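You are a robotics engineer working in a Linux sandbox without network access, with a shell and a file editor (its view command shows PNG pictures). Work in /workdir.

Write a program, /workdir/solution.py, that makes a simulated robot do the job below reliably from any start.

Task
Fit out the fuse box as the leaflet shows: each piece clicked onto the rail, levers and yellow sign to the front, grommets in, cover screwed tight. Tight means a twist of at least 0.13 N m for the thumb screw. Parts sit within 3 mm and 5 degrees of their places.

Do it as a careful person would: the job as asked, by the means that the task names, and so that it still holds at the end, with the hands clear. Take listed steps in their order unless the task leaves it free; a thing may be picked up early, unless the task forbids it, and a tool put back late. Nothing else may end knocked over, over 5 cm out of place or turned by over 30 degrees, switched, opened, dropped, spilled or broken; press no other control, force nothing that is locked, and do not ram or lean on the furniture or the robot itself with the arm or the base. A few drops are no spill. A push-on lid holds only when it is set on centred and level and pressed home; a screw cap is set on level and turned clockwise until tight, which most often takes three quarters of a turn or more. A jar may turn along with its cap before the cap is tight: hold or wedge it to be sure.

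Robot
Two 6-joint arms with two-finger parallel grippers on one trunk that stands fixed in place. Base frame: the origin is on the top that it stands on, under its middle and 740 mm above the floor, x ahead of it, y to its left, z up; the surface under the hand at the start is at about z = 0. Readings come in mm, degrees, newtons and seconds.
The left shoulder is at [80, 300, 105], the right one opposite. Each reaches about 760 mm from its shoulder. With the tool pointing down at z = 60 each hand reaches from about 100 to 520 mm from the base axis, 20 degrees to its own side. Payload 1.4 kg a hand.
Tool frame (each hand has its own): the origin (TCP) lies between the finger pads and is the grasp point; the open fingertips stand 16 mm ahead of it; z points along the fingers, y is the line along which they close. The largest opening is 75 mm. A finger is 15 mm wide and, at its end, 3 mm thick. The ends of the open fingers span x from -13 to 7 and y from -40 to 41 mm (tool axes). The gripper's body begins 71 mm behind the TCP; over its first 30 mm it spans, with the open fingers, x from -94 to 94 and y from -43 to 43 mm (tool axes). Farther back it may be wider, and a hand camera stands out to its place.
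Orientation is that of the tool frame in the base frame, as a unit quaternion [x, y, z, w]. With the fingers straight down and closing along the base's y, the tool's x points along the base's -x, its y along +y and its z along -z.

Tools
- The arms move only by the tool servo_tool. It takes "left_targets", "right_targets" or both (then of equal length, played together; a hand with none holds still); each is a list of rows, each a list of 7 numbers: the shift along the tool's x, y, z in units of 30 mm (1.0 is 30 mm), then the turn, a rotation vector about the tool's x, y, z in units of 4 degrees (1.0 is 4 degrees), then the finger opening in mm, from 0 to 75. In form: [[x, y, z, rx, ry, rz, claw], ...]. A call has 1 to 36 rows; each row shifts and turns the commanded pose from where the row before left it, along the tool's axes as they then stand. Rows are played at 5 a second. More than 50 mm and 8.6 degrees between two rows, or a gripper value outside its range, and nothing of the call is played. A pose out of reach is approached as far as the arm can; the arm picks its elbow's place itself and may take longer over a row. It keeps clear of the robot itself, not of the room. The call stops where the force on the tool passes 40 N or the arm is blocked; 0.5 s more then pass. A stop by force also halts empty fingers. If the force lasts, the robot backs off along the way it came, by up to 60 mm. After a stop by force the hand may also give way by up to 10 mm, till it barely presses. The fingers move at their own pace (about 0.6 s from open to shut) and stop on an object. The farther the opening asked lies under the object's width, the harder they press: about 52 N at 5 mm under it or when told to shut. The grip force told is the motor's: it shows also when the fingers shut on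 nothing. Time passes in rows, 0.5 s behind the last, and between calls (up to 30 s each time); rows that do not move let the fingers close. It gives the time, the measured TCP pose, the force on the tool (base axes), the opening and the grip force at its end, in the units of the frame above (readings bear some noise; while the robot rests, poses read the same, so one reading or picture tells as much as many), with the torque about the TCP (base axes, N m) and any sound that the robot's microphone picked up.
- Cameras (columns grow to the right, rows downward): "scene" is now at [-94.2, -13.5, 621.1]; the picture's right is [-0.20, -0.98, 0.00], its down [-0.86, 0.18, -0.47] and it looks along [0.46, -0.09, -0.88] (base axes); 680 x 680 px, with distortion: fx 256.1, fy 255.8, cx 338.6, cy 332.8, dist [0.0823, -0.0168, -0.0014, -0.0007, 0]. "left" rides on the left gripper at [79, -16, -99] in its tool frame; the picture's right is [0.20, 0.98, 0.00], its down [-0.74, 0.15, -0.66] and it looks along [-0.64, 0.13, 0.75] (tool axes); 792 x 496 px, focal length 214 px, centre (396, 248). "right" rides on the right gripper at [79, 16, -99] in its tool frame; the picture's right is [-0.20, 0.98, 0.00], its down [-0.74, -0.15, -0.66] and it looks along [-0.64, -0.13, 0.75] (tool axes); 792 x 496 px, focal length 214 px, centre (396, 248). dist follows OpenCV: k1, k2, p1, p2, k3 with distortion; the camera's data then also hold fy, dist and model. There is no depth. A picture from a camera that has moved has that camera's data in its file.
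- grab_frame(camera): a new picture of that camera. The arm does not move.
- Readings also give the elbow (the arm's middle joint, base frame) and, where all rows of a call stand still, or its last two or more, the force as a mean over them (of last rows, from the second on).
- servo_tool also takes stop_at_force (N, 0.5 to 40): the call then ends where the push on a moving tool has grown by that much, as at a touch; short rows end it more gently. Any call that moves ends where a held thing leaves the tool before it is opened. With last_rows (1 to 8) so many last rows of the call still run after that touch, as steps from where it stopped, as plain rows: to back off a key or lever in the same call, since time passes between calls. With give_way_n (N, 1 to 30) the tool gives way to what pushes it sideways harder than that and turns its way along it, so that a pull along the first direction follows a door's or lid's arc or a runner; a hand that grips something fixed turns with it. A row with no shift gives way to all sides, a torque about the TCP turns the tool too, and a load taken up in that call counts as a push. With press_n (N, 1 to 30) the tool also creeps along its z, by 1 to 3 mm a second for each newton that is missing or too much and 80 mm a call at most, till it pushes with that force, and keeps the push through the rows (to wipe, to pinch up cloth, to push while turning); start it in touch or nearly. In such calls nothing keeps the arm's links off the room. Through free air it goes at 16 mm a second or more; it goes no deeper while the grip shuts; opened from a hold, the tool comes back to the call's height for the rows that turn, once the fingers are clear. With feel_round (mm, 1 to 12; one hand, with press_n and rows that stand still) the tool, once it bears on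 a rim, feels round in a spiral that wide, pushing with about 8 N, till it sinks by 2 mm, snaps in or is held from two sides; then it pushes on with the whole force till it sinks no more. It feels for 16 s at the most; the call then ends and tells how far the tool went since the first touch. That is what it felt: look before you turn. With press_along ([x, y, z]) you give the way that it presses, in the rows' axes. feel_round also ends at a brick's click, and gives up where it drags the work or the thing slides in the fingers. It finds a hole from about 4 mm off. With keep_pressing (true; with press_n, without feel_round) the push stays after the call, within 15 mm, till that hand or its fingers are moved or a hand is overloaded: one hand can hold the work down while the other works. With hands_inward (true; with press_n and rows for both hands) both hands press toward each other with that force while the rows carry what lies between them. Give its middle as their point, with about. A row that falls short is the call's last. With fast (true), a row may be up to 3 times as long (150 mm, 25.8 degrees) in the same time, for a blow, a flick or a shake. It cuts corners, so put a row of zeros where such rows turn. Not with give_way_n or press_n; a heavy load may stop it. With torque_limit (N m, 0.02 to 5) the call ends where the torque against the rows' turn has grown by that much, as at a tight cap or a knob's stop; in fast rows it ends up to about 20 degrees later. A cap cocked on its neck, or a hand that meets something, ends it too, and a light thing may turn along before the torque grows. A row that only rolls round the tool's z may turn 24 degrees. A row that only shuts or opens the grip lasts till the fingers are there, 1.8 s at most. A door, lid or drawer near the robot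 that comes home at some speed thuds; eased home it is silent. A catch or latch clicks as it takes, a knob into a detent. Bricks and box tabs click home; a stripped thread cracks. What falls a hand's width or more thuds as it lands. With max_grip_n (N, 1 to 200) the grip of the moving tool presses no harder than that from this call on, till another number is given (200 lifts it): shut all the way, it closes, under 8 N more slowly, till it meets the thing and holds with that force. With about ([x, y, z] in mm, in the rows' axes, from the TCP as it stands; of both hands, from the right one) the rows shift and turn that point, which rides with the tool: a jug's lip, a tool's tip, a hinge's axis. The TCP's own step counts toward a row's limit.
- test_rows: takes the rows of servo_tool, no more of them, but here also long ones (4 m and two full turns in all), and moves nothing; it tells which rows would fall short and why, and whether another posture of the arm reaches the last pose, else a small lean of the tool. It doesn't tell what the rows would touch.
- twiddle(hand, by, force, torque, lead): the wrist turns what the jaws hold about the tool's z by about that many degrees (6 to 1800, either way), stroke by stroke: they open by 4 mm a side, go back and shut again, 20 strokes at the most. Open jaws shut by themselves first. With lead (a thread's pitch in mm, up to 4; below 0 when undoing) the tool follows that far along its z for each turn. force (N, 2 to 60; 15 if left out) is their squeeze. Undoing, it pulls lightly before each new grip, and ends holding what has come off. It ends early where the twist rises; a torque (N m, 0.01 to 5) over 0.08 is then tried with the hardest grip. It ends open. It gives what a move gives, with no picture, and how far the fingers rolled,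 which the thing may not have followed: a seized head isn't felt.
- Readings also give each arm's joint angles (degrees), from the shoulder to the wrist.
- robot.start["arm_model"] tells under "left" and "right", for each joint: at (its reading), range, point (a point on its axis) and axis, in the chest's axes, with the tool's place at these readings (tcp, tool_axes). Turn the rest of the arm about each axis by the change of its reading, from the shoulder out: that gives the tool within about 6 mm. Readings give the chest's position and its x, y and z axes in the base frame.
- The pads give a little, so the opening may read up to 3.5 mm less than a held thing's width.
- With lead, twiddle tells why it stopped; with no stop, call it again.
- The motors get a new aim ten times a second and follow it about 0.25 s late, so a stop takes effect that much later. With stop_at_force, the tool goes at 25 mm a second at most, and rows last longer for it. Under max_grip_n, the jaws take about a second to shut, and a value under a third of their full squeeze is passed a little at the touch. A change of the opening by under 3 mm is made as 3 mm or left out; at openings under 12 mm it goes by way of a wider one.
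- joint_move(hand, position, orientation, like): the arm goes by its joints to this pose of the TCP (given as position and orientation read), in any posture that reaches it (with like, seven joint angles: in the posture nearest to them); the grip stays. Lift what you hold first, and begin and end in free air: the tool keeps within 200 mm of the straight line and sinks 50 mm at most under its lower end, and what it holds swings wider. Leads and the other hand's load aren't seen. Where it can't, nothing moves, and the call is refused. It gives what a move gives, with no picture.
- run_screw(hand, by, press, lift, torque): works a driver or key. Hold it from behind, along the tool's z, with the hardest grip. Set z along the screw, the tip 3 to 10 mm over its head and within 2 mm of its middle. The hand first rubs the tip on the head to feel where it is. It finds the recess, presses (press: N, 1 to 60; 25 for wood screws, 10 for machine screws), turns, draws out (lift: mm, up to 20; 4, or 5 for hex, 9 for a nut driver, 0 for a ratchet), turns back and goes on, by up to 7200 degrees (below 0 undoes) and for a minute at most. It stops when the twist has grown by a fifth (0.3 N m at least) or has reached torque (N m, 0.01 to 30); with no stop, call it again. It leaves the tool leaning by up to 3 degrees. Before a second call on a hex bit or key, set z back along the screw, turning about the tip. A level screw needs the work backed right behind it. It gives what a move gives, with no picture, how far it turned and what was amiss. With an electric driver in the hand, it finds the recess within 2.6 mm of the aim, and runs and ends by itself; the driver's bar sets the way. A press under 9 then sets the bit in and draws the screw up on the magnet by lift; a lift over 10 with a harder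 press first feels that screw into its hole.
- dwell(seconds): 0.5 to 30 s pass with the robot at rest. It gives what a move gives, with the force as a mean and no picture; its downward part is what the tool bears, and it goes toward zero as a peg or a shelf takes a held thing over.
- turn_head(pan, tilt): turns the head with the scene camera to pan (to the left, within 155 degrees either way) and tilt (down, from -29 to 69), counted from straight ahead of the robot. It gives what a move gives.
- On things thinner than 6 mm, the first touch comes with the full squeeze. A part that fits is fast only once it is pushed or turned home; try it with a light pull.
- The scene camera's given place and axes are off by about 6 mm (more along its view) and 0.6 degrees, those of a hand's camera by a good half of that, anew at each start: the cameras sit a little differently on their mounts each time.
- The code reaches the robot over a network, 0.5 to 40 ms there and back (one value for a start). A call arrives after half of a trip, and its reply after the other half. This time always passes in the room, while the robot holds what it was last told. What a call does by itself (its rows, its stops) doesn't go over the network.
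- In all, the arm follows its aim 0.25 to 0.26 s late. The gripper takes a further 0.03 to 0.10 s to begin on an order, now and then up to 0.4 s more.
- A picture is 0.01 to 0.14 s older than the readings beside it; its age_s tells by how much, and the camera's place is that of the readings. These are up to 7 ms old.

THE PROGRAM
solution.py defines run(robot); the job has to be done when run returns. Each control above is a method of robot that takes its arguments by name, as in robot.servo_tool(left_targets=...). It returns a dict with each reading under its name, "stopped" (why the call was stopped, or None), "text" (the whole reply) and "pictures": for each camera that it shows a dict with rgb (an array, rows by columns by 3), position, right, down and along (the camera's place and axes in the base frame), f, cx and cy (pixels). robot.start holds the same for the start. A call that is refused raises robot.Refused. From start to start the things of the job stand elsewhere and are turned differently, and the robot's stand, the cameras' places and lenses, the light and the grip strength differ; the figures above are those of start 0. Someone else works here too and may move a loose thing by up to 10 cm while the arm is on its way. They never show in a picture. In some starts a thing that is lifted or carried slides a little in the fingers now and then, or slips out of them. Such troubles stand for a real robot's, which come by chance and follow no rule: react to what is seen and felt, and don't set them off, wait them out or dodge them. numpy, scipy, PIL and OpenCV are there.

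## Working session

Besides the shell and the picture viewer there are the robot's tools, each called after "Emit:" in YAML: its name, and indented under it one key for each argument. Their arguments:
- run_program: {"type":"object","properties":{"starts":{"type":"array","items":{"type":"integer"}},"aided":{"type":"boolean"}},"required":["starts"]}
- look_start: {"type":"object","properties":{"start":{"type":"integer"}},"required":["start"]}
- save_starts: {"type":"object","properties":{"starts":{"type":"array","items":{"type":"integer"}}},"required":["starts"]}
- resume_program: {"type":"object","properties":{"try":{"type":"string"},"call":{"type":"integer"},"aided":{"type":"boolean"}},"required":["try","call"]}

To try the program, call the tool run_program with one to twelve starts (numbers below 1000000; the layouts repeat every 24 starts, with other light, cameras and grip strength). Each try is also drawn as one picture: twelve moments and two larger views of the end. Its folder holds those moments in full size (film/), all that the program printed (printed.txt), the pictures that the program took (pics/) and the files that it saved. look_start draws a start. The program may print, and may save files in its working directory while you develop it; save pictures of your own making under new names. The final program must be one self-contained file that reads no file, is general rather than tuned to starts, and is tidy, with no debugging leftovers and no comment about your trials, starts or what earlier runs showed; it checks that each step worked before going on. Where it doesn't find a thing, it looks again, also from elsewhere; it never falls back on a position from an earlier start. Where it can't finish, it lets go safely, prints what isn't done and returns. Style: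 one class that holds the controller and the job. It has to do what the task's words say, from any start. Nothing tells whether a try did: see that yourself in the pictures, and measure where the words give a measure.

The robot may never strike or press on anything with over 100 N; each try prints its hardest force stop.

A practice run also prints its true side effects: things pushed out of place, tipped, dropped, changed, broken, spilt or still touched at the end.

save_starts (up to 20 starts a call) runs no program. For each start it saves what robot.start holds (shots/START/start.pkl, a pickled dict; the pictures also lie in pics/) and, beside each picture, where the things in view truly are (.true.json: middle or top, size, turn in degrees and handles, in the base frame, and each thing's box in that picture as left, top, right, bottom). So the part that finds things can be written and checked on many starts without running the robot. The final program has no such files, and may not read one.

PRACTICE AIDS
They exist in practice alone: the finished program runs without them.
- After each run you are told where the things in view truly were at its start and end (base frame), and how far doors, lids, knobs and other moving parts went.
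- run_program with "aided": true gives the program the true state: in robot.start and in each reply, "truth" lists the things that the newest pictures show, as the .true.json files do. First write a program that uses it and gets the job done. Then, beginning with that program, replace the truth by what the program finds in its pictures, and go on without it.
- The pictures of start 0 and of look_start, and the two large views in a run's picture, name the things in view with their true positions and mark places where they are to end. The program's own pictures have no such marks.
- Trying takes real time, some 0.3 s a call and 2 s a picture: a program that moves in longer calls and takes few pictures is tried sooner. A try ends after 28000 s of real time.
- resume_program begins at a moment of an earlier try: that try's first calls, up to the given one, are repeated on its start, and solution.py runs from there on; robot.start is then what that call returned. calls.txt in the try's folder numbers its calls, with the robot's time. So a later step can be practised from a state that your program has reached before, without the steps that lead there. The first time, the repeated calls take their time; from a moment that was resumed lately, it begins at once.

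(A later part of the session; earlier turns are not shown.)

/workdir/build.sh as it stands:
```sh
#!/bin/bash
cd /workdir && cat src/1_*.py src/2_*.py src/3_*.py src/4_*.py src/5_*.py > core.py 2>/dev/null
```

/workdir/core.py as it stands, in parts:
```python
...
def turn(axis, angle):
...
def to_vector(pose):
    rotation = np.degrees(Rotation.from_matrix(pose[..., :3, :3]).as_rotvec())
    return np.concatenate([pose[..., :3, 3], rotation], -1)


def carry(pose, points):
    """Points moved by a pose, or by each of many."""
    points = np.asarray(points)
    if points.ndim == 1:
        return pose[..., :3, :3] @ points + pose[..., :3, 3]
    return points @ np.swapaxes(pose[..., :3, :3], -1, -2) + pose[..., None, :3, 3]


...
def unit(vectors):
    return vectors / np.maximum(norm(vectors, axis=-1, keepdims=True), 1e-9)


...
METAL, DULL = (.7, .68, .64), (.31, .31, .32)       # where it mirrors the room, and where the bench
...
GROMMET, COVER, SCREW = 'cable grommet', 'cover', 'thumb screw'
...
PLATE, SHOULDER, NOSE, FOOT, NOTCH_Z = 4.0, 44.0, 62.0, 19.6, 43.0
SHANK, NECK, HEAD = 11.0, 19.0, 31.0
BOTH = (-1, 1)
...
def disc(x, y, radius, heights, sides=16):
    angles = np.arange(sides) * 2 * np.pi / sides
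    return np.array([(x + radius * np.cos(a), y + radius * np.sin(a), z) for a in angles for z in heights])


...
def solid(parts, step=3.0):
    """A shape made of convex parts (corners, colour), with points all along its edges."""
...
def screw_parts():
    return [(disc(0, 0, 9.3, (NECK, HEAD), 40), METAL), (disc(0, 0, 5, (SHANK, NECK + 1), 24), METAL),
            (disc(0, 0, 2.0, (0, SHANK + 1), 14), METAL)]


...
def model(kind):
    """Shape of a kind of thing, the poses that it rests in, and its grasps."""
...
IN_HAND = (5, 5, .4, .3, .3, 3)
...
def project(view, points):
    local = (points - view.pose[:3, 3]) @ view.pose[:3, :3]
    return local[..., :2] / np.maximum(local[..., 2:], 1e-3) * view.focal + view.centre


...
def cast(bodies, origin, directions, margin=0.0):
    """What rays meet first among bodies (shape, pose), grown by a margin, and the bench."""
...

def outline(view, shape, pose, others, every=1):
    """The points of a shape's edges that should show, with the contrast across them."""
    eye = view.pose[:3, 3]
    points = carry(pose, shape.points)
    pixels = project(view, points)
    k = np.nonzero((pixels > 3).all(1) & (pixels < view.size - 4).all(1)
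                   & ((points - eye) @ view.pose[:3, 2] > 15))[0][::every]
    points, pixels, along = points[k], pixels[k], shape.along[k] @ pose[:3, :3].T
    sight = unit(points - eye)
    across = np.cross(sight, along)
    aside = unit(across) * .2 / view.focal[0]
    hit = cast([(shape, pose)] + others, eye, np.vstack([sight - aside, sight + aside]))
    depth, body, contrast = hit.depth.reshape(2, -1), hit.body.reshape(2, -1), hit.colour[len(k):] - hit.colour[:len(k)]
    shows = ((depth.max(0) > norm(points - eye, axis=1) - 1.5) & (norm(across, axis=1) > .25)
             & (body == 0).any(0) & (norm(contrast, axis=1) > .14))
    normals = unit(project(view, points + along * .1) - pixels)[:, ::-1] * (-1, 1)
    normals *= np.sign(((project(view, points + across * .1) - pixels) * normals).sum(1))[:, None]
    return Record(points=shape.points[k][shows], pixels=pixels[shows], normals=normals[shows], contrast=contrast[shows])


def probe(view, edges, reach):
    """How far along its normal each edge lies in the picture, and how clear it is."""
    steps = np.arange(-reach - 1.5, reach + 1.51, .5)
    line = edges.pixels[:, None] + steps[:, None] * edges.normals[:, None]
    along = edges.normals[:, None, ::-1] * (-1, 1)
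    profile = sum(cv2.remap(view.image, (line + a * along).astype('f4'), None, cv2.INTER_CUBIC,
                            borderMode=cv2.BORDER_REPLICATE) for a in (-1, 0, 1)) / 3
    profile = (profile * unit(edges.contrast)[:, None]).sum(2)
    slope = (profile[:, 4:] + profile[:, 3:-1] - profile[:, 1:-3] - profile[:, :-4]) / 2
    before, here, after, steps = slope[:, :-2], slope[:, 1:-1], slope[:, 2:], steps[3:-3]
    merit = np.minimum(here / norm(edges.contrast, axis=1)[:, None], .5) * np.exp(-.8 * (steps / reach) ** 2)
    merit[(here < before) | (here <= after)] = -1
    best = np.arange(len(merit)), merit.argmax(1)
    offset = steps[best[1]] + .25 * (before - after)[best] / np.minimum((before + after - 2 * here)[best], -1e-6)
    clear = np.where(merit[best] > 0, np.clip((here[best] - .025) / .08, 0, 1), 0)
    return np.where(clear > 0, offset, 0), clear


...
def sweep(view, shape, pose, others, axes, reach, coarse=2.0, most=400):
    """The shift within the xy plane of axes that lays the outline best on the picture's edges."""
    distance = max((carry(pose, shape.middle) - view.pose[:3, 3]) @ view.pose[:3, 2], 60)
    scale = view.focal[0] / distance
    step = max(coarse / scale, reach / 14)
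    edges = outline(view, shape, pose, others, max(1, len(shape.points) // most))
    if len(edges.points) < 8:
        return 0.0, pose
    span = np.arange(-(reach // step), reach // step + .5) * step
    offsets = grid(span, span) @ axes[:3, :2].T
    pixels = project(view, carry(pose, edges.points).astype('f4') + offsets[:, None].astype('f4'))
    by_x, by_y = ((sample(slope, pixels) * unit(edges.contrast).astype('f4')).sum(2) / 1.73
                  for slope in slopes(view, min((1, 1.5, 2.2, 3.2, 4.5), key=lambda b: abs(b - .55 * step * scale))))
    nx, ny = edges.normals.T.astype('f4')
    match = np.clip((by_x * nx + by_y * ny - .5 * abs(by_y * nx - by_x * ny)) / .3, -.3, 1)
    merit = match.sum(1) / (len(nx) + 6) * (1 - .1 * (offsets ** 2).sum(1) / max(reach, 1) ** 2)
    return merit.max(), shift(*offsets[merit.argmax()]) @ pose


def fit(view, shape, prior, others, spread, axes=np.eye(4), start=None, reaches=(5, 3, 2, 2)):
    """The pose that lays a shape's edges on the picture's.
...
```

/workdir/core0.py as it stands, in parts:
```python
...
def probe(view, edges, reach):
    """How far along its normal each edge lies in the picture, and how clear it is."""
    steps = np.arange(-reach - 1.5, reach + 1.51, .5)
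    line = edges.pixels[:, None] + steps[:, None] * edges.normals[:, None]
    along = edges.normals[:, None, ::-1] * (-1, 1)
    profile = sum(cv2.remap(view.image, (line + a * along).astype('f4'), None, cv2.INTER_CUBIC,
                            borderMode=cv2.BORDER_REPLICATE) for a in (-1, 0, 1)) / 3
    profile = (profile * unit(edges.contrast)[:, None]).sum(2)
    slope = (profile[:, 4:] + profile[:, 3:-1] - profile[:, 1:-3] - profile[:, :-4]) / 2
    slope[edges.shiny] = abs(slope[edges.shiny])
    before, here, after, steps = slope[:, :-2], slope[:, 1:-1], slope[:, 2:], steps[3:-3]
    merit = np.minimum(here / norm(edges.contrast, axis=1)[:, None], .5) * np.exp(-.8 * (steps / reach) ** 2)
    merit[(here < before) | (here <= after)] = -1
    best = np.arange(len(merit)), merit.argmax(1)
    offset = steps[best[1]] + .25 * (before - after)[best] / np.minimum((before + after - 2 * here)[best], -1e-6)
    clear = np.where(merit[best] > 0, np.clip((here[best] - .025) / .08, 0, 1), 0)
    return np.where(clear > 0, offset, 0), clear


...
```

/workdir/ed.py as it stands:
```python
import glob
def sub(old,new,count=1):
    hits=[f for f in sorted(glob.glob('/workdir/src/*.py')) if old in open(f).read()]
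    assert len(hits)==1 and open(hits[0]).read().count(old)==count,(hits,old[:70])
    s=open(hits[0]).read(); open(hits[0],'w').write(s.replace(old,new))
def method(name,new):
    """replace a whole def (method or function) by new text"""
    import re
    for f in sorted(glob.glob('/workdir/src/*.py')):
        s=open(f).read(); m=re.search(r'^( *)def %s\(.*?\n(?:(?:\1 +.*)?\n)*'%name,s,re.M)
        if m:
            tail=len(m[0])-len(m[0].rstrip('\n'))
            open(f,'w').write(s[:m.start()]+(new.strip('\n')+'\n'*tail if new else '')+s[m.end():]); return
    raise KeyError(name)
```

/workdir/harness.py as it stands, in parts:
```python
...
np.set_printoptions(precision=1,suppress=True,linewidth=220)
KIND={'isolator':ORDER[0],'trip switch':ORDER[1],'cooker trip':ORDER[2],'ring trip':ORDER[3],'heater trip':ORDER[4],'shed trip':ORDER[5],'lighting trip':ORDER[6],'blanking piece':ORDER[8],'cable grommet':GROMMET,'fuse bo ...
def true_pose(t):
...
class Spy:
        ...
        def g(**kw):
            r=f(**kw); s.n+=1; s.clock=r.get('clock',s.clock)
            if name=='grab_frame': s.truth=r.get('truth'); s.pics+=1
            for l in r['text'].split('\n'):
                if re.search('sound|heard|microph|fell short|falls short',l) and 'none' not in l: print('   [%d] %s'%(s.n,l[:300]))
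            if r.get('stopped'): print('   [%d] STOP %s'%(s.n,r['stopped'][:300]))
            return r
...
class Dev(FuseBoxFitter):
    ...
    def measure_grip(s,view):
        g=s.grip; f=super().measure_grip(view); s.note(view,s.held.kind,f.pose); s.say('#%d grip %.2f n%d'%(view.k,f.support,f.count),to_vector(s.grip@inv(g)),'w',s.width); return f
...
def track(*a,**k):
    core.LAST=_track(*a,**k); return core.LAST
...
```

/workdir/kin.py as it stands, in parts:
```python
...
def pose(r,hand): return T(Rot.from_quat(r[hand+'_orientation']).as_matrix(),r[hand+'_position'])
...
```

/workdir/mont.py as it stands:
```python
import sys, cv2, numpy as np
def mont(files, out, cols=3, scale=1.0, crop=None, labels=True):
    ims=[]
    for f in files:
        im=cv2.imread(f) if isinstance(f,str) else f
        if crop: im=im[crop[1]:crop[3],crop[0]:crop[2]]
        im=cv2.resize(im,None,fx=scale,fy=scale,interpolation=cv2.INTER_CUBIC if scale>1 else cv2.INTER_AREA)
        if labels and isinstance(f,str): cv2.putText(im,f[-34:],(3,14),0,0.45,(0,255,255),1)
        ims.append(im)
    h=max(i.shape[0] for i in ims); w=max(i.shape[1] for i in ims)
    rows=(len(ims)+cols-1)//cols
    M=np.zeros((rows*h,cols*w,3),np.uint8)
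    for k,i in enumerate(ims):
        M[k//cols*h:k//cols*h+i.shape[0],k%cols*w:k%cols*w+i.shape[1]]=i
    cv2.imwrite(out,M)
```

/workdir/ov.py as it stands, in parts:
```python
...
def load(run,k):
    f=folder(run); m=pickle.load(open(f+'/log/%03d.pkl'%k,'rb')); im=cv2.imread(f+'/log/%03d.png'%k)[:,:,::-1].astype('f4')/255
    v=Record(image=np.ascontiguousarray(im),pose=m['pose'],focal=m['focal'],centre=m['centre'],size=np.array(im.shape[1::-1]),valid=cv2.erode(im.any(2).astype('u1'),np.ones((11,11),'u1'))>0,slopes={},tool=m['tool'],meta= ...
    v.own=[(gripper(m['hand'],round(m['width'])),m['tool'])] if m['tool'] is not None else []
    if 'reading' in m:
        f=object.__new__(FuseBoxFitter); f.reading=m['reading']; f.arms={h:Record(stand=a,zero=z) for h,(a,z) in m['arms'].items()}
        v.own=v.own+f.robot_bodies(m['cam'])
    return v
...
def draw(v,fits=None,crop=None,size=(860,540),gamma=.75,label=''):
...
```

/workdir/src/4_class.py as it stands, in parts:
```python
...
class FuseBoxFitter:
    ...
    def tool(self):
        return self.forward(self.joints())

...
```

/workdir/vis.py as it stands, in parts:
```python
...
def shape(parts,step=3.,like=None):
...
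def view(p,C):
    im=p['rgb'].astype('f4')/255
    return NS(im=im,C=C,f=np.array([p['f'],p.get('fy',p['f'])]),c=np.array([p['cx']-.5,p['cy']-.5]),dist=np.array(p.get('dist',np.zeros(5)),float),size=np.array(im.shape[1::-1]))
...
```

View /workdir/v/a.png

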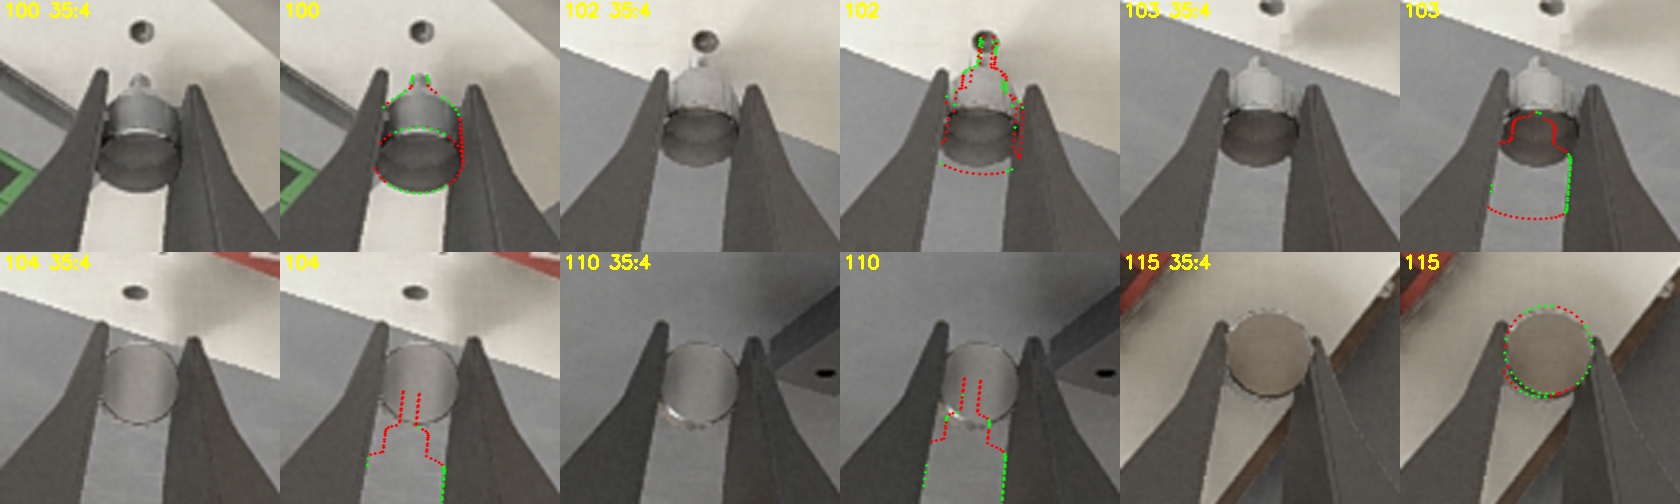

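```bash
cd /workdir && cp -r src src_bak4 && cat > e1.py <<'E'
from ed import *
method('outline','''
def outline(view, shape, pose, others, every=1):
    """The points of a shape's edges that should show, with the contrast across them.

    At the edges of shiny parts there is no telling which side is brighter.
    """
    eye = view.pose[:3, 3]
    points = carry(pose, shape.points)
    pixels = project(view, points)
    k = np.nonzero((pixels > 3).all(1) & (pixels < view.size - 4).all(1)
                   & ((points - eye) @ view.pose[:3, 2] > 15))[0][::every]
    points, pixels, along = points[k], pixels[k], shape.along[k] @ pose[:3, :3].T
    sight = unit(points - eye)
    across = np.cross(sight, along)
    aside = unit(across) * .2 / view.focal[0]
    hit = cast([(shape, pose)] + others, eye, np.vstack([sight - aside, sight + aside]))
    own, contrast = (hit.body == 0).reshape(2, -1), hit.colour[len(k):] - hit.colour[:len(k)]
    shiny = (own & shape.shiny[hit.part * (hit.body == 0)].reshape(2, -1)).any(0)
    sharp = ((hit.normal[len(k):] * hit.normal[:len(k)]).sum(1) < .5) | ~own.all(0)
    contrast[shiny] = .15 * sharp[shiny, None]
    shows = ((hit.depth.reshape(2, -1).max(0) > norm(points - eye, axis=1) - 1.5) & (norm(across, axis=1) > .25)
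             & own.any(0) & (norm(contrast, axis=1) > .14))
    normals = unit(project(view, points + along * .1) - pixels)[:, ::-1] * (-1, 1)
    normals *= np.sign(((project(view, points + across * .1) - pixels) * normals).sum(1))[:, None]
    return Record(points=shape.points[k][shows], pixels=pixels[shows], normals=normals[shows],
                  contrast=contrast[shows], shiny=shiny[shows])
''')
sub('''    before, here, after, steps =''','''    slope[edges.shiny] = abs(slope[edges.shiny])
    before, here, after, steps =''')
sub('''    match = np.clip((by_x * nx + by_y * ny - .5''','''    rise = by_x * nx + by_y * ny
    match = np.clip((np.where(edges.shiny, abs(rise), rise) - .5''')
E
python e1.py; ./build.sh; cat > t_s2.py <<'E'
from harness import *
from ov import load,draw,bodies,folder
from mont import mont
ims=[]
for a in sys.argv[1:]:
    run,k=a.split('#'); v=load(run,int(k)); c=project(v,v.tool[:3,3]).astype(int); crop=(c[0]-45,c[1]-50,c[0]+45,c[1]+30)
    T=[t for t in v.meta['things'] if t[0]==SCREW]; t=min(T,key=lambda t:norm(t[1][:3,3]-v.tool[:3,3]))
    s=object.__new__(FuseBoxFitter); s.things=[Record(kind=k,pose=p,shape=model(k).shape) for k,p,_ in v.meta['things']]
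    s.held=[x for x in s.things if x.pose is t[1]][0]; g=s.grip=inv(v.tool)@t[1]
    f=s.measure_grip(v); d=to_vector(inv(v.tool@g)@f.pose); m=(inv(v.tool)@f.pose)[:3,3]-g[:3,3]
    ims+=[draw(v,[(SCREW,f.pose)],crop,(270,240),label='%.2f %.0f,%.0f,%.0f'%(f.support,m[0],m[2],norm(d[3:])))]
mont(ims,'v/a.png',6)
E
python t_s2.py 35:4#100 35:4#102 35:4#103 35:4#115 34:13#102 34:3#125 34:3#127 34:7#108 34:7#110 35:12#137 35:12#138 35:12#145 35:12#162 35:12#181 35:12#183 35:13#89 35:13#90 35:13#97 35:13#98 35:15#118 35:15#123 35:15#126 35:6#122 35:6#124
```

```text
(no output)
```

View /workdir/v/a.png

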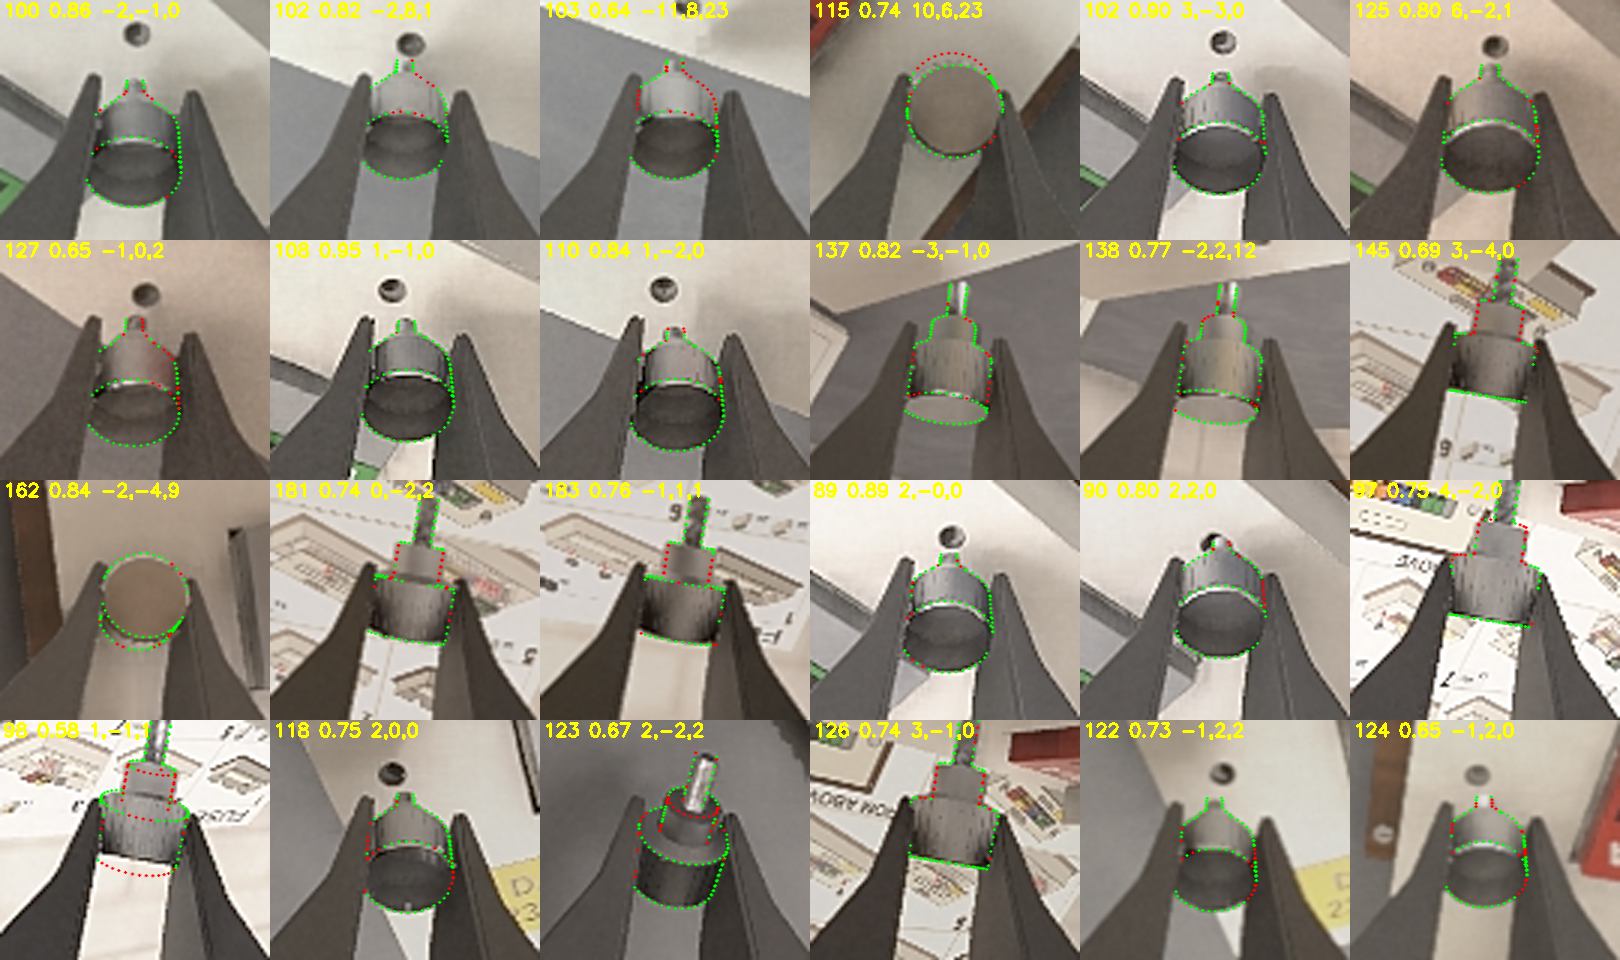

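```bash
cd /workdir && cat > t_s3.py <<'E'
from harness import *
from ov import load,bodies
V=[]
for a in '35:4#100 35:4#102 34:13#102 34:3#125 34:7#108 35:12#137 35:12#138 35:12#145 35:12#181 35:12#183 35:13#89 35:13#97 35:15#123 35:15#126 35:13#99 35:12#184'.split():
    run,k=a.split('#'); v=load(run,int(k)); t=min([t for t in v.meta['things'] if t[0]==SCREW],key=lambda t:norm(t[1][:3,3]-v.tool[:3,3]))
    f=track(v,model(SCREW).shape,t[1],v.own[:1],IN_HAND,v.tool@turn(X,90)); V.append((v,f.pose))
def make(h,n,s,N,S,H): return solid([(disc(0,0,h,(N,H),40),METAL),(disc(0,0,n,(S,N+1),24),METAL),(disc(0,0,s,(0,S+1),14),METAL)],1.5)
def score(P):
    sh=make(**P); return np.mean([fit(v,sh,p,v.own[:1],IN_HAND,v.tool@turn(X,90),reaches=(3,2,2)).support for v,p in V])
P=dict(h=9.3,n=5,s=2.,N=19,S=11,H=31); steps=dict(h=.15,n=.25,s=.15,N=.4,S=.5,H=.4); best=score(P); print(best)
for rnd in range(2):
    for k in P:
        for s in (1,-1):
            ok=False
            while True:
                Q=dict(P); Q[k]+=s*steps[k]; sc=score(Q)
                if sc>best+.002: best,P,ok=sc,Q,True
                else: break
            if ok: break
    print({k:round(v,2) for k,v in P.items()},round(best,3))
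E
python t_s3.py; n=$(grep -n "CHECKPOINT s11" runs/035_start12/log.txt | cut -d: -f1); tail -n +$n runs/035_start12/log.txt | grep -v " id \| box \|see screw h\|see cover" | cut -c1-165 | awk '!/ (touch|hook|turned|down) /' | sed 's/thumb screw/TS/; s/facing 0.0//' | head -64
```

```text
0.7666332453165846
{'h': 9.3, 'n': 6.0, 's': 2.0, 'N': 19, 'S': 11.5, 'H': 31} 0.832
{'h': 9.3, 'n': 6.0, 's': 2.0, 'N': 19, 'S': 11.5, 'H': 31} 0.832
893 t1393 CHECKPOINT s11 call 893
893 t1393 plan TS left cost 11.2 lean -30 w 18.6 final 0.1s
893 t1393 plan TS left cost inf lean 0 w 18.6 final 0.8s
893 t1393 plan TS left cost 11.2 lean -30 w 18.6 final 0.1s
895 t1399 #136 see TS True 0.95 moved [-1.7  0.5  0.5  0.  -0.1 -0.1]  TRUE [170.0, -167.0, 19.0] y-90 t0 err [ 5.7 -2.  -0. ]
895 t1399 #136 see TS True 0.59 moved [ 0.2 -1.1 -0.1  0.3 -0.   0. ]  TRUE [194.0, -117.0, 10.0] y78 t91 err [ 6.5 -3.5 -0.4]
905 t1415 #137 grip 0.60 n39 [-5.3 -0.3 -0.5  0.  10.3 -0. ] w 17.4
911 t1421 over [ 1.1 -1.9 15.   0.  10.4  0.1] lag [-7.2 -0.9 -0.7] F [0.5, -0.4, -0.3] w 17.4
914 t1425 level [11.5 -3.3 11.9  0.5 -1.5  0.7] lag [-11.1  -4.2  -8.1] F [1.6, 1.4, 3.5] w 17.4
916 t1426 #138 grip 0.37 n24 [ 0.  -0.1  0.2  0.  -0.6 -0. ] w 17.4
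922 t1433 over [ 2.  -1.  12.8  0.6 -9.9  0. ] lag [-3.9  1.1  1.4] F [0.4, -1.3, -1.5] w 17.4
925 t1436 level [ 7.6 -2.7 12.   0.5 -1.4  0.8] lag [-20.9 -12.2 -18.2] F [-1.6, -0.9, 3.6] w 17.4
927 t1438 #139 grip 0.41 n28 [ 1.  -0.1  0.6  0.  -0.5 -0. ] w 17.4
Trying again: the hand is held up.
928 t1440 RECOVER TS held True w 17.4 tool [248.4 436.3 117.1]
Trying again: the hand did not arrive.
930 t1446 RECOVER TS held True w 17.4 tool [285.7 705.4  88.7]
935 t1453 #140 grip 0.28 n29 [  1.    0.   -0.4   0.  -12.3  -0. ] w 17.4
941 t1461 #141 see TS False 0.00 moved [-0.  0.  0. -0.  0.  0.]  TRUE [196.0, 683.0, 10.0] y-68 t91 err [10.  29.4  8.9]
Trying again: the TS did not stay as it was set down.
941 t1461 RECOVER TS held False w 36.5 tool [180.7 697.4  58.7]
942 t1461   truth [([194.0, -117.0, 10.0], 78.0, 91), ([196.0, 683.0, 10.0], -68.0, 91)]
945 t1466 plan TS left cost inf lean 0 w 18.6 final 0.9s
945 t1466 plan TS left cost 11.6 lean -52 w 18.6 final 0.1s
945 t1466 plan TS left cost 11.6 lean -52 w 18.6 final 0.1s
948 t1474 #144 see TS True 0.63 moved [-0.1 -0.4  1.2 -3.7  0.  -0. ]  TRUE [196.0, 683.0, 10.0] y-68 t91 err [ 4.5 -1.2 -0.6]
956 t1490 #145 grip 0.67 n15 [ 3.2  0.2 -2.6 -0.   0.   0. ] w 17.4
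959 t1494 over [-1.6  0.2 15.  -0.4 10.4  0.3] lag [0.5 1.  1.9] F [-0.1, -1.3, -1.2] w 17.4
   [960] STOP stopped in row 4 (left hand): the held thing left the tool; the commanded pose is now the measured one
Trying again: the TS slipped out.
960 t1496 RECOVER TS held False w 0.0 tool [235.8 427.7 100.3]
961 t1496   truth [([194.0, -117.0, 10.0], 78.0, 91), ([-134.0, 388.0, 11.0], -12.0, 75)]
   [962] heard: thud, thud, thud, thud
978 t1545 #153 leaflet 105 TRUE [529.0, 350.0, 133.0] y-90 t0 err [ 8.3 -3.  -0.5]
988 t1591 plan TS left cost inf lean 0 w 18.6 final 1.1s
988 t1591 DRAG TS [ 197.  -135.6] [ 0. 60.] lean 0 ytilt 0.00
990 t1600 #159 see TS True 0.61 moved [ 0.4 -0.9  0.3 -1.2  0.   0. ]  TRUE [194.0, -117.0, 10.0] y78 t91 err [ 7.1 -3.3 -0.8]
993 t1605 on top  lag [  0.5  -0.8 -10.3] F [0.3, -2.9, 5.2] w 10.1
994 t1608 dragged  lag [-0.3 10.9 -8.1] F [-0.2, -3.2, 2.7] w 10.1
997 t1612 #160 see TS True 0.67 moved [-0.   0.1 -0.   0.4 -0.   0. ]  TRUE [191.0, -62.0, 9.0] y155 t91 err [ 7.3 -2.9  0.4]
997 t1612 plan TS left cost 11.8 lean -45 w 18.6 final 0.1s
1000 t1616 #161 see TS True 0.49 moved [-0.8  0.9 -1.8  2.1 -0.  -0. ]  TRUE [191.0, -62.0, 9.0] y155 t91 err [ 6.4 -4.6  1.1]
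1010 t1637 #162 grip 0.69 n34 [ 0.3 -0.2 -1.6 -0.  22.8 -0. ] w 17.4
1014 t1643 over [-1.3 -0.2 15.1 -0.   9.7  0. ] lag [-0.2 -1.1 -1.4] F [1.1, 0.9, -0.4] w 17.4
1017 t1647 level [ 4.8  0.  13.   0.4 -1.3 -0.4] lag [-4.1 -1.2 -8.3] F [2.2, -0.8, 4.1] w 17.4
1019 t1648 #163 grip 0.57 n29 [ 0.1 -0.  -0.4 -0.  -0.4 -0. ] w 17.4
1025 t1655 over [ 0.7  0.2 15.4 -0.1 -9.4  0. ] lag [ 1.8 -0.9  0.4] F [0.2, 0.8, 0.5] w 17.4
1028 t1659 level [ 3.1 -1.  13.3  0.1 -1.7 -0. ] lag [ -9.9   0.7 -13.4] F [-0.1, -1.3, 4.7] w 17.4
1030 t1660 #164 grip 0.56 n28 [ 0.  -0.  -0.1 -0.  -0.6 -0. ] w 17.4
1035 t1666 over [  0.2  -1.5  14.6 -10.1   0.7  -0.2] lag [ 0.7 -0.5  0.3] F [-0.2, 2.4, 1.2] w 17.4
1038 t1670 level [ 2.3  4.7 13.3  1.  -1.1  0.2] lag [-4.5  4.1 -9.7] F [-2.4, 0.4, 3.4] w 17.4
1040 t1671 #165 grip 0.56 n27 [ 0.1 -0.  -0.1 -0.  -0.4 -0. ] w 17.4
1042 t1675 over [-0.2  0.8 14.9  9.6  0.1  0. ] lag [ 1.5  0.  -0.1] F [0.3, 0.7, 1.4] w 17.4
1045 t1679 level [ 1.1 -2.3 13.2  0.6 -0.7 -0.2] lag [ -7.   -7.7 -12.4] F [-0.3, 0.0, 6.3] w 17.4
1047 t1680 #166 grip 0.61 n29 [ 0.  -0.  -0.1 -0.  -0.2 -0. ] w 17.4
1053 t1686 over [-2.3 -0.7 15.  -0.2  9.8 -0.1] lag [ 0.9  2.  -0.1] F [1.6, -0.4, -0.2] w 17.4
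1056 t1690 level [ 4.9 -0.9 13.3  0.5 -1.  -0.3] lag [-4.4 -0.  -8.7] F [1.2, 0.6, 4.5] w 17.4
1058 t1692 #167 grip 0.60 n28 [ 0.  -0.  -0.  -0.  -0.2 -0. ] w 17.4
1064 t1698 over [ 1.3 -1.  14.7 -0.5 -9.4  0. ] lag [2.2 3.  1.1] F [-0.5, -1.1, -1.0] w 17.4
1067 t1702 level [ 4.3  0.4 13.7  0.3 -2.  -0.2] lag [-11.   -0.2 -13.9] F [-1.8, -0.2, 5.4] w 17.4
1069 t1704 #168 grip 0.62 n29 [ 0.  -0.  -0.  -0.  -0.2 -0. ] w 17.4
1075 t1710 over [  0.2  -2.   14.5 -10.    0.4  -0.1] lag [1.6 1.6 1. ] F [-0.6, -0.9, -0.9] w 17.4
1078 t1714 level [ 1.   2.9 13.1  0.5 -1.3  0.3] lag [-2.7  4.9 -9.6] F [-0.9, 1.2, 7.4] w 17.4
1080 t1716 #169 grip 0.63 n29 [-0.1  0.   0.1  0.  -0.2  0. ] w 17.4
```

```bash
cd /workdir && cat > e1.py <<'E'
from ed import *
sub('(disc(0, 0, 5, (SHANK, NECK + 1), 24), METAL)','(disc(0, 0, 6, (SHANK, NECK + 1), 24), METAL)')
sub('SHANK, NECK, HEAD = 11.0,','SHANK, NECK, HEAD = 11.5,')
E
python e1.py; ./build.sh; python ov.py 35:12 137,145,146,162 - nofit 2>/dev/null || python - <<'E'
from ov import *
mont([draw(load('35:12',k),[],None,(700,440)) for k in (137,145,146,162)],'v/a.png',2)
E
```

```text
(no output)
```

View /workdir/v/a.png

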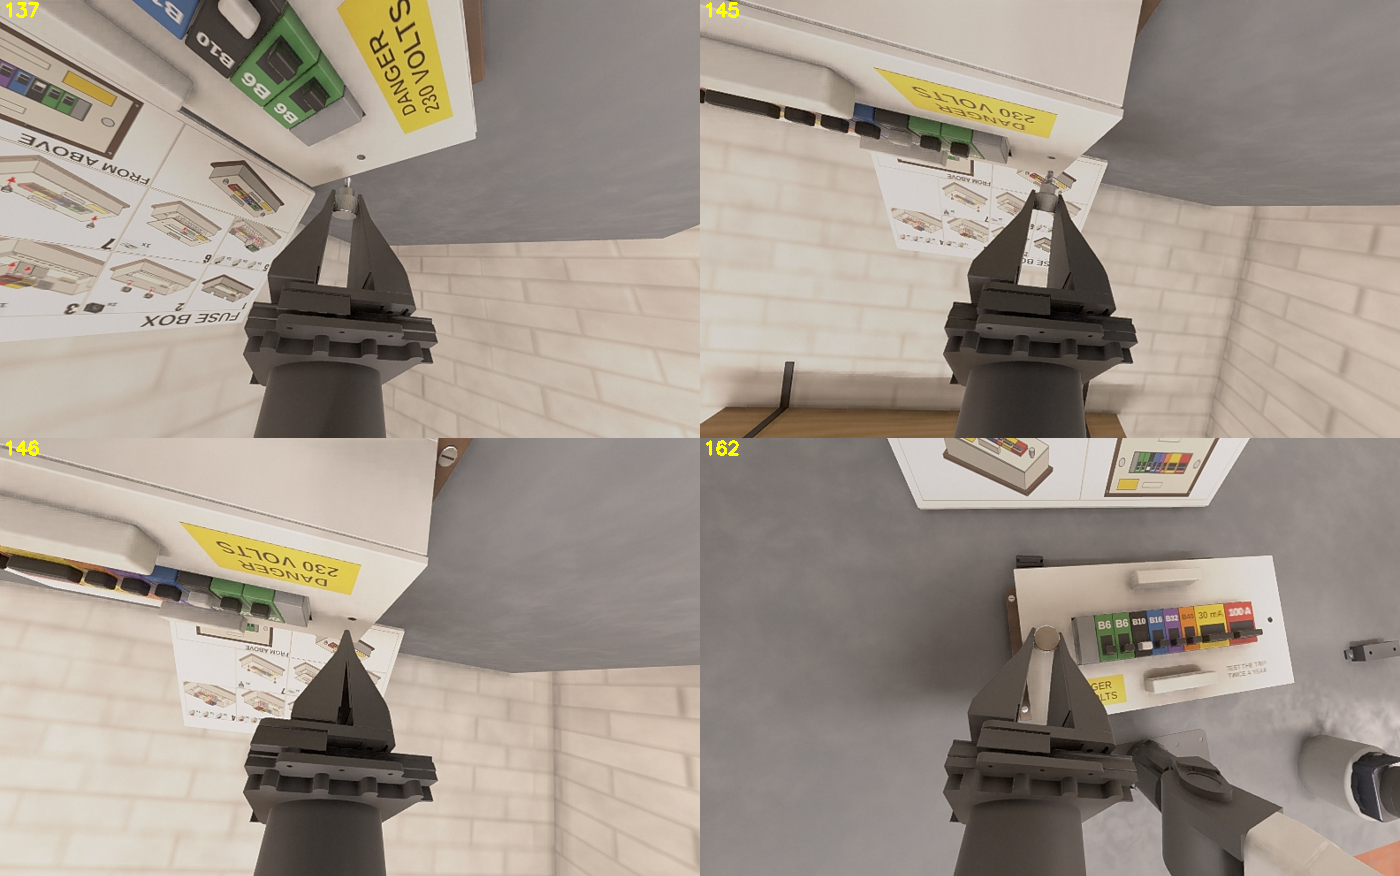

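```bash
cd /workdir && for s in 13 20; do n=$(grep -n "CHECKPOINT s1[12]" runs/035_start$s/log.txt | tail -1 | cut -d: -f1); tail -n +$n runs/035_start$s/log.txt | grep -v " id \| box \|see screw h\|see cover" | cut -c1-165 | awk '!/ (touch|hook|turned|down) /' | sed 's/thumb screw/TS/; s/facing 0.0//' | head -27; echo; done
```

```text
652 t1093 CHECKPOINT s12 call 652
652 t1093 plan TS left cost inf lean 0 w 18.6 final 1.4s
652 t1093 DRAG TS [ 176.  -115.6] [-24.7  24.7] lean 0 ytilt 0.00
654 t1099 #91 see TS True 0.76 moved [ 0.  -1.7  0.5 -2.1  0.   0. ]  TRUE [190.0, -102.0, 10.0] y58 t91 err [-4.2 -0.9 -0.7]
659 t1105 on top  lag [-2.8 -0.8 -8. ] F [-0.8, -0.3, 4.6] w 9.5
660 t1108 dragged  lag [-2.  -3.4  5.2] F [0.6, -0.4, -1.1] w 9.4
663 t1111 #92 see TS True 0.67 moved [-0.  0.  0.  0.  0. -0.]  TRUE [177.0, -90.0, 10.0] y147 t91 err [-4.  -0.1 -0.6]
663 t1111 plan TS left cost 33.4 lean -90 w 31.0 [138.2 -26.8   9.3] ypr[ 38.4 -90. ] 1.9s
665 t1116 #93 see TS True 0.67 moved [ 0.  -1.4 -1.   0.8 -0.   0. ]  TRUE [177.0, -90.0, 10.0] y147 t91 err [-3.1 -1.8 -0.7]
676 t1129 #94 grip 0.72 n48 [-2.8 -0.  -0.5 -0.  23.1 -0. ] w 29.9
683 t1138 #95 see TS True 0.82 moved [ 1.1  0.8 -1.9  0.7  0.   0.2]  TRUE [154.0, -15.0, 10.0] y130 t91 err [-4.5 -1.6 -0.7]
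683 t1138 plan TS left cost 11.5 lean -52 w 18.6 final 0.1s
686 t1144 #96 see TS True 0.77 moved [-0.1  0.3  1.4  0.2  0.   0. ]  TRUE [154.0, -15.0, 10.0] y130 t91 err [-3.6 -0.6 -0.6]
696 t1158 #97 grip 0.51 n41 [-3.3 -0.2  3.5  0.  23.9 -0. ] w 17.2
702 t1166 over [-1.  -1.  14.1  0.1 10.1  0.7] lag [-1.  -2.6  3.7] F [0.0, 1.5, -1.4] w 17.2
705 t1170 level [ 6.2 -0.2  9.7  0.3 -1.3  0.1] lag [-6.5 -1.6 -6.9] F [-0.2, -2.9, 1.8] w 17.2
717 t1185 pull [  7.2  -7.3  33.2  -5.6  -2.7 -22.5] lag [-0.4 -2.6  6. ] F [1.9, 0.3, -2.6] w 17.2
719 t1187 #98 grip 0.74 n17 [  4.    0.    2.3  -0.  -12.5   0. ] w 17.2
725 t1193 over [ 0.5 -0.9 12.4  0.2 -9.7 -0.4] lag [-1.5 -0.4  2.6] F [1.1, 2.9, -0.6] w 17.2
728 t1197 level [-0.8 -1.7  2.6 -0.   0.9 -0.2] lag [-7.7 -1.2 -5.8] F [0.1, -2.1, 1.5] w 17.2
740 t1213 pull [  7.8 -10.9  21.6  -4.1  -3.1 -23.7] lag [ 3.2 -2.1 12.3] F [0.4, 1.1, -2.3] w 17.3
742 t1214 #99 grip 0.47 n31 [-11.7   0.   -5.4   0.   24.8   0. ] w 17.3
743 t1214 #100 grip 0.49 n32 [-0.3  0.   0.3  0.   0.6 -0. ] w 17.3
744 t1214 #101 grip 0.46 n31 [-0.3  0.   0.4 -0.   0.2 -0. ] w 17.3
750 t1223 over [ 0.1 -3.7 16.4  0.   9.1 -0.8] lag [-3.6 -3.1 -1.4] F [-0.8, 1.5, -0.5] w 17.3
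Stopped: row 2 steps farther than a row can; nothing moved.
Not done: TS, tightening a screw, tightening a screw.

1172 t1726 CHECKPOINT s11 call 1172
1172 t1726 plan TS left cost 32.9 lean -90 w 31.0 [246.8 138.1   9.3] ypr[-153.5  -90. ] 1.0s
1172 t1726 plan TS left cost 13.6 lean -45 w 18.6 final 0.8s
1172 t1726 plan TS left cost 13.6 lean -45 w 18.6 final 0.8s
1175 t1734 #170 see TS False 0.21 moved [ 0.  0.  0. -0.  0.  0.]  TRUE [176.0, -115.0, 10.0] y150 t91 err [-18.8   7.8  -0.7]
Trying again: the TS is not where it was.
1175 t1734 RECOVER TS held False w 38.5 tool [193.4 -75.3  48.6]
1176 t1734   truth [([92.0, 92.0, 10.0], -138.0, 91), ([176.0, -115.0, 10.0], 150.0, 91)]
1179 t1739   stand 0.14/7/0.24
1179 t1739   stand 0.14/7/0.24
1179 t1739   stand 0.14/7/0.24
1181 t1748   stand 0.24/10/-0.02
1181 t1748   stand 0.20/11/-0.07
1181 t1748   stand 0.24/10/-0.02
1181 t1748   stand 0.20/11/-0.07
1181 t1748 plan TS left cost 32.4 lean -90 w 31.0 [126.4 126.1   9.3] ypr[-179.9  -90. ] 0.8s
1181 t1748 plan TS left cost 18.5 lean -45 w 18.6 final 0.9s
1181 t1748 plan TS left cost 18.5 lean -45 w 18.6 final 0.9s
1184 t1759 #174 see TS False 0.20 moved [ 0.  0. -0.  0. -0.  0.]  TRUE [176.0, -115.0, 10.0] y150 t91 err [-11.6   4.   -0.7]
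Trying again: the TS is not where it was.
1184 t1759 RECOVER TS held False w 27.8 tool [188.4 -72.6  48.7]
1185 t1759   truth [([92.0, 92.0, 10.0], -138.0, 91), ([176.0, -115.0, 10.0], 150.0, 91)]
1188 t1764   stand 0.18/9/0.47
1188 t1764   stand 0.18/9/0.47
1188 t1764   stand 0.18/9/0.47
1190 t1771   stand 0.00/0/0.23
1190 t1771   stand 0.10/5/0.14
```

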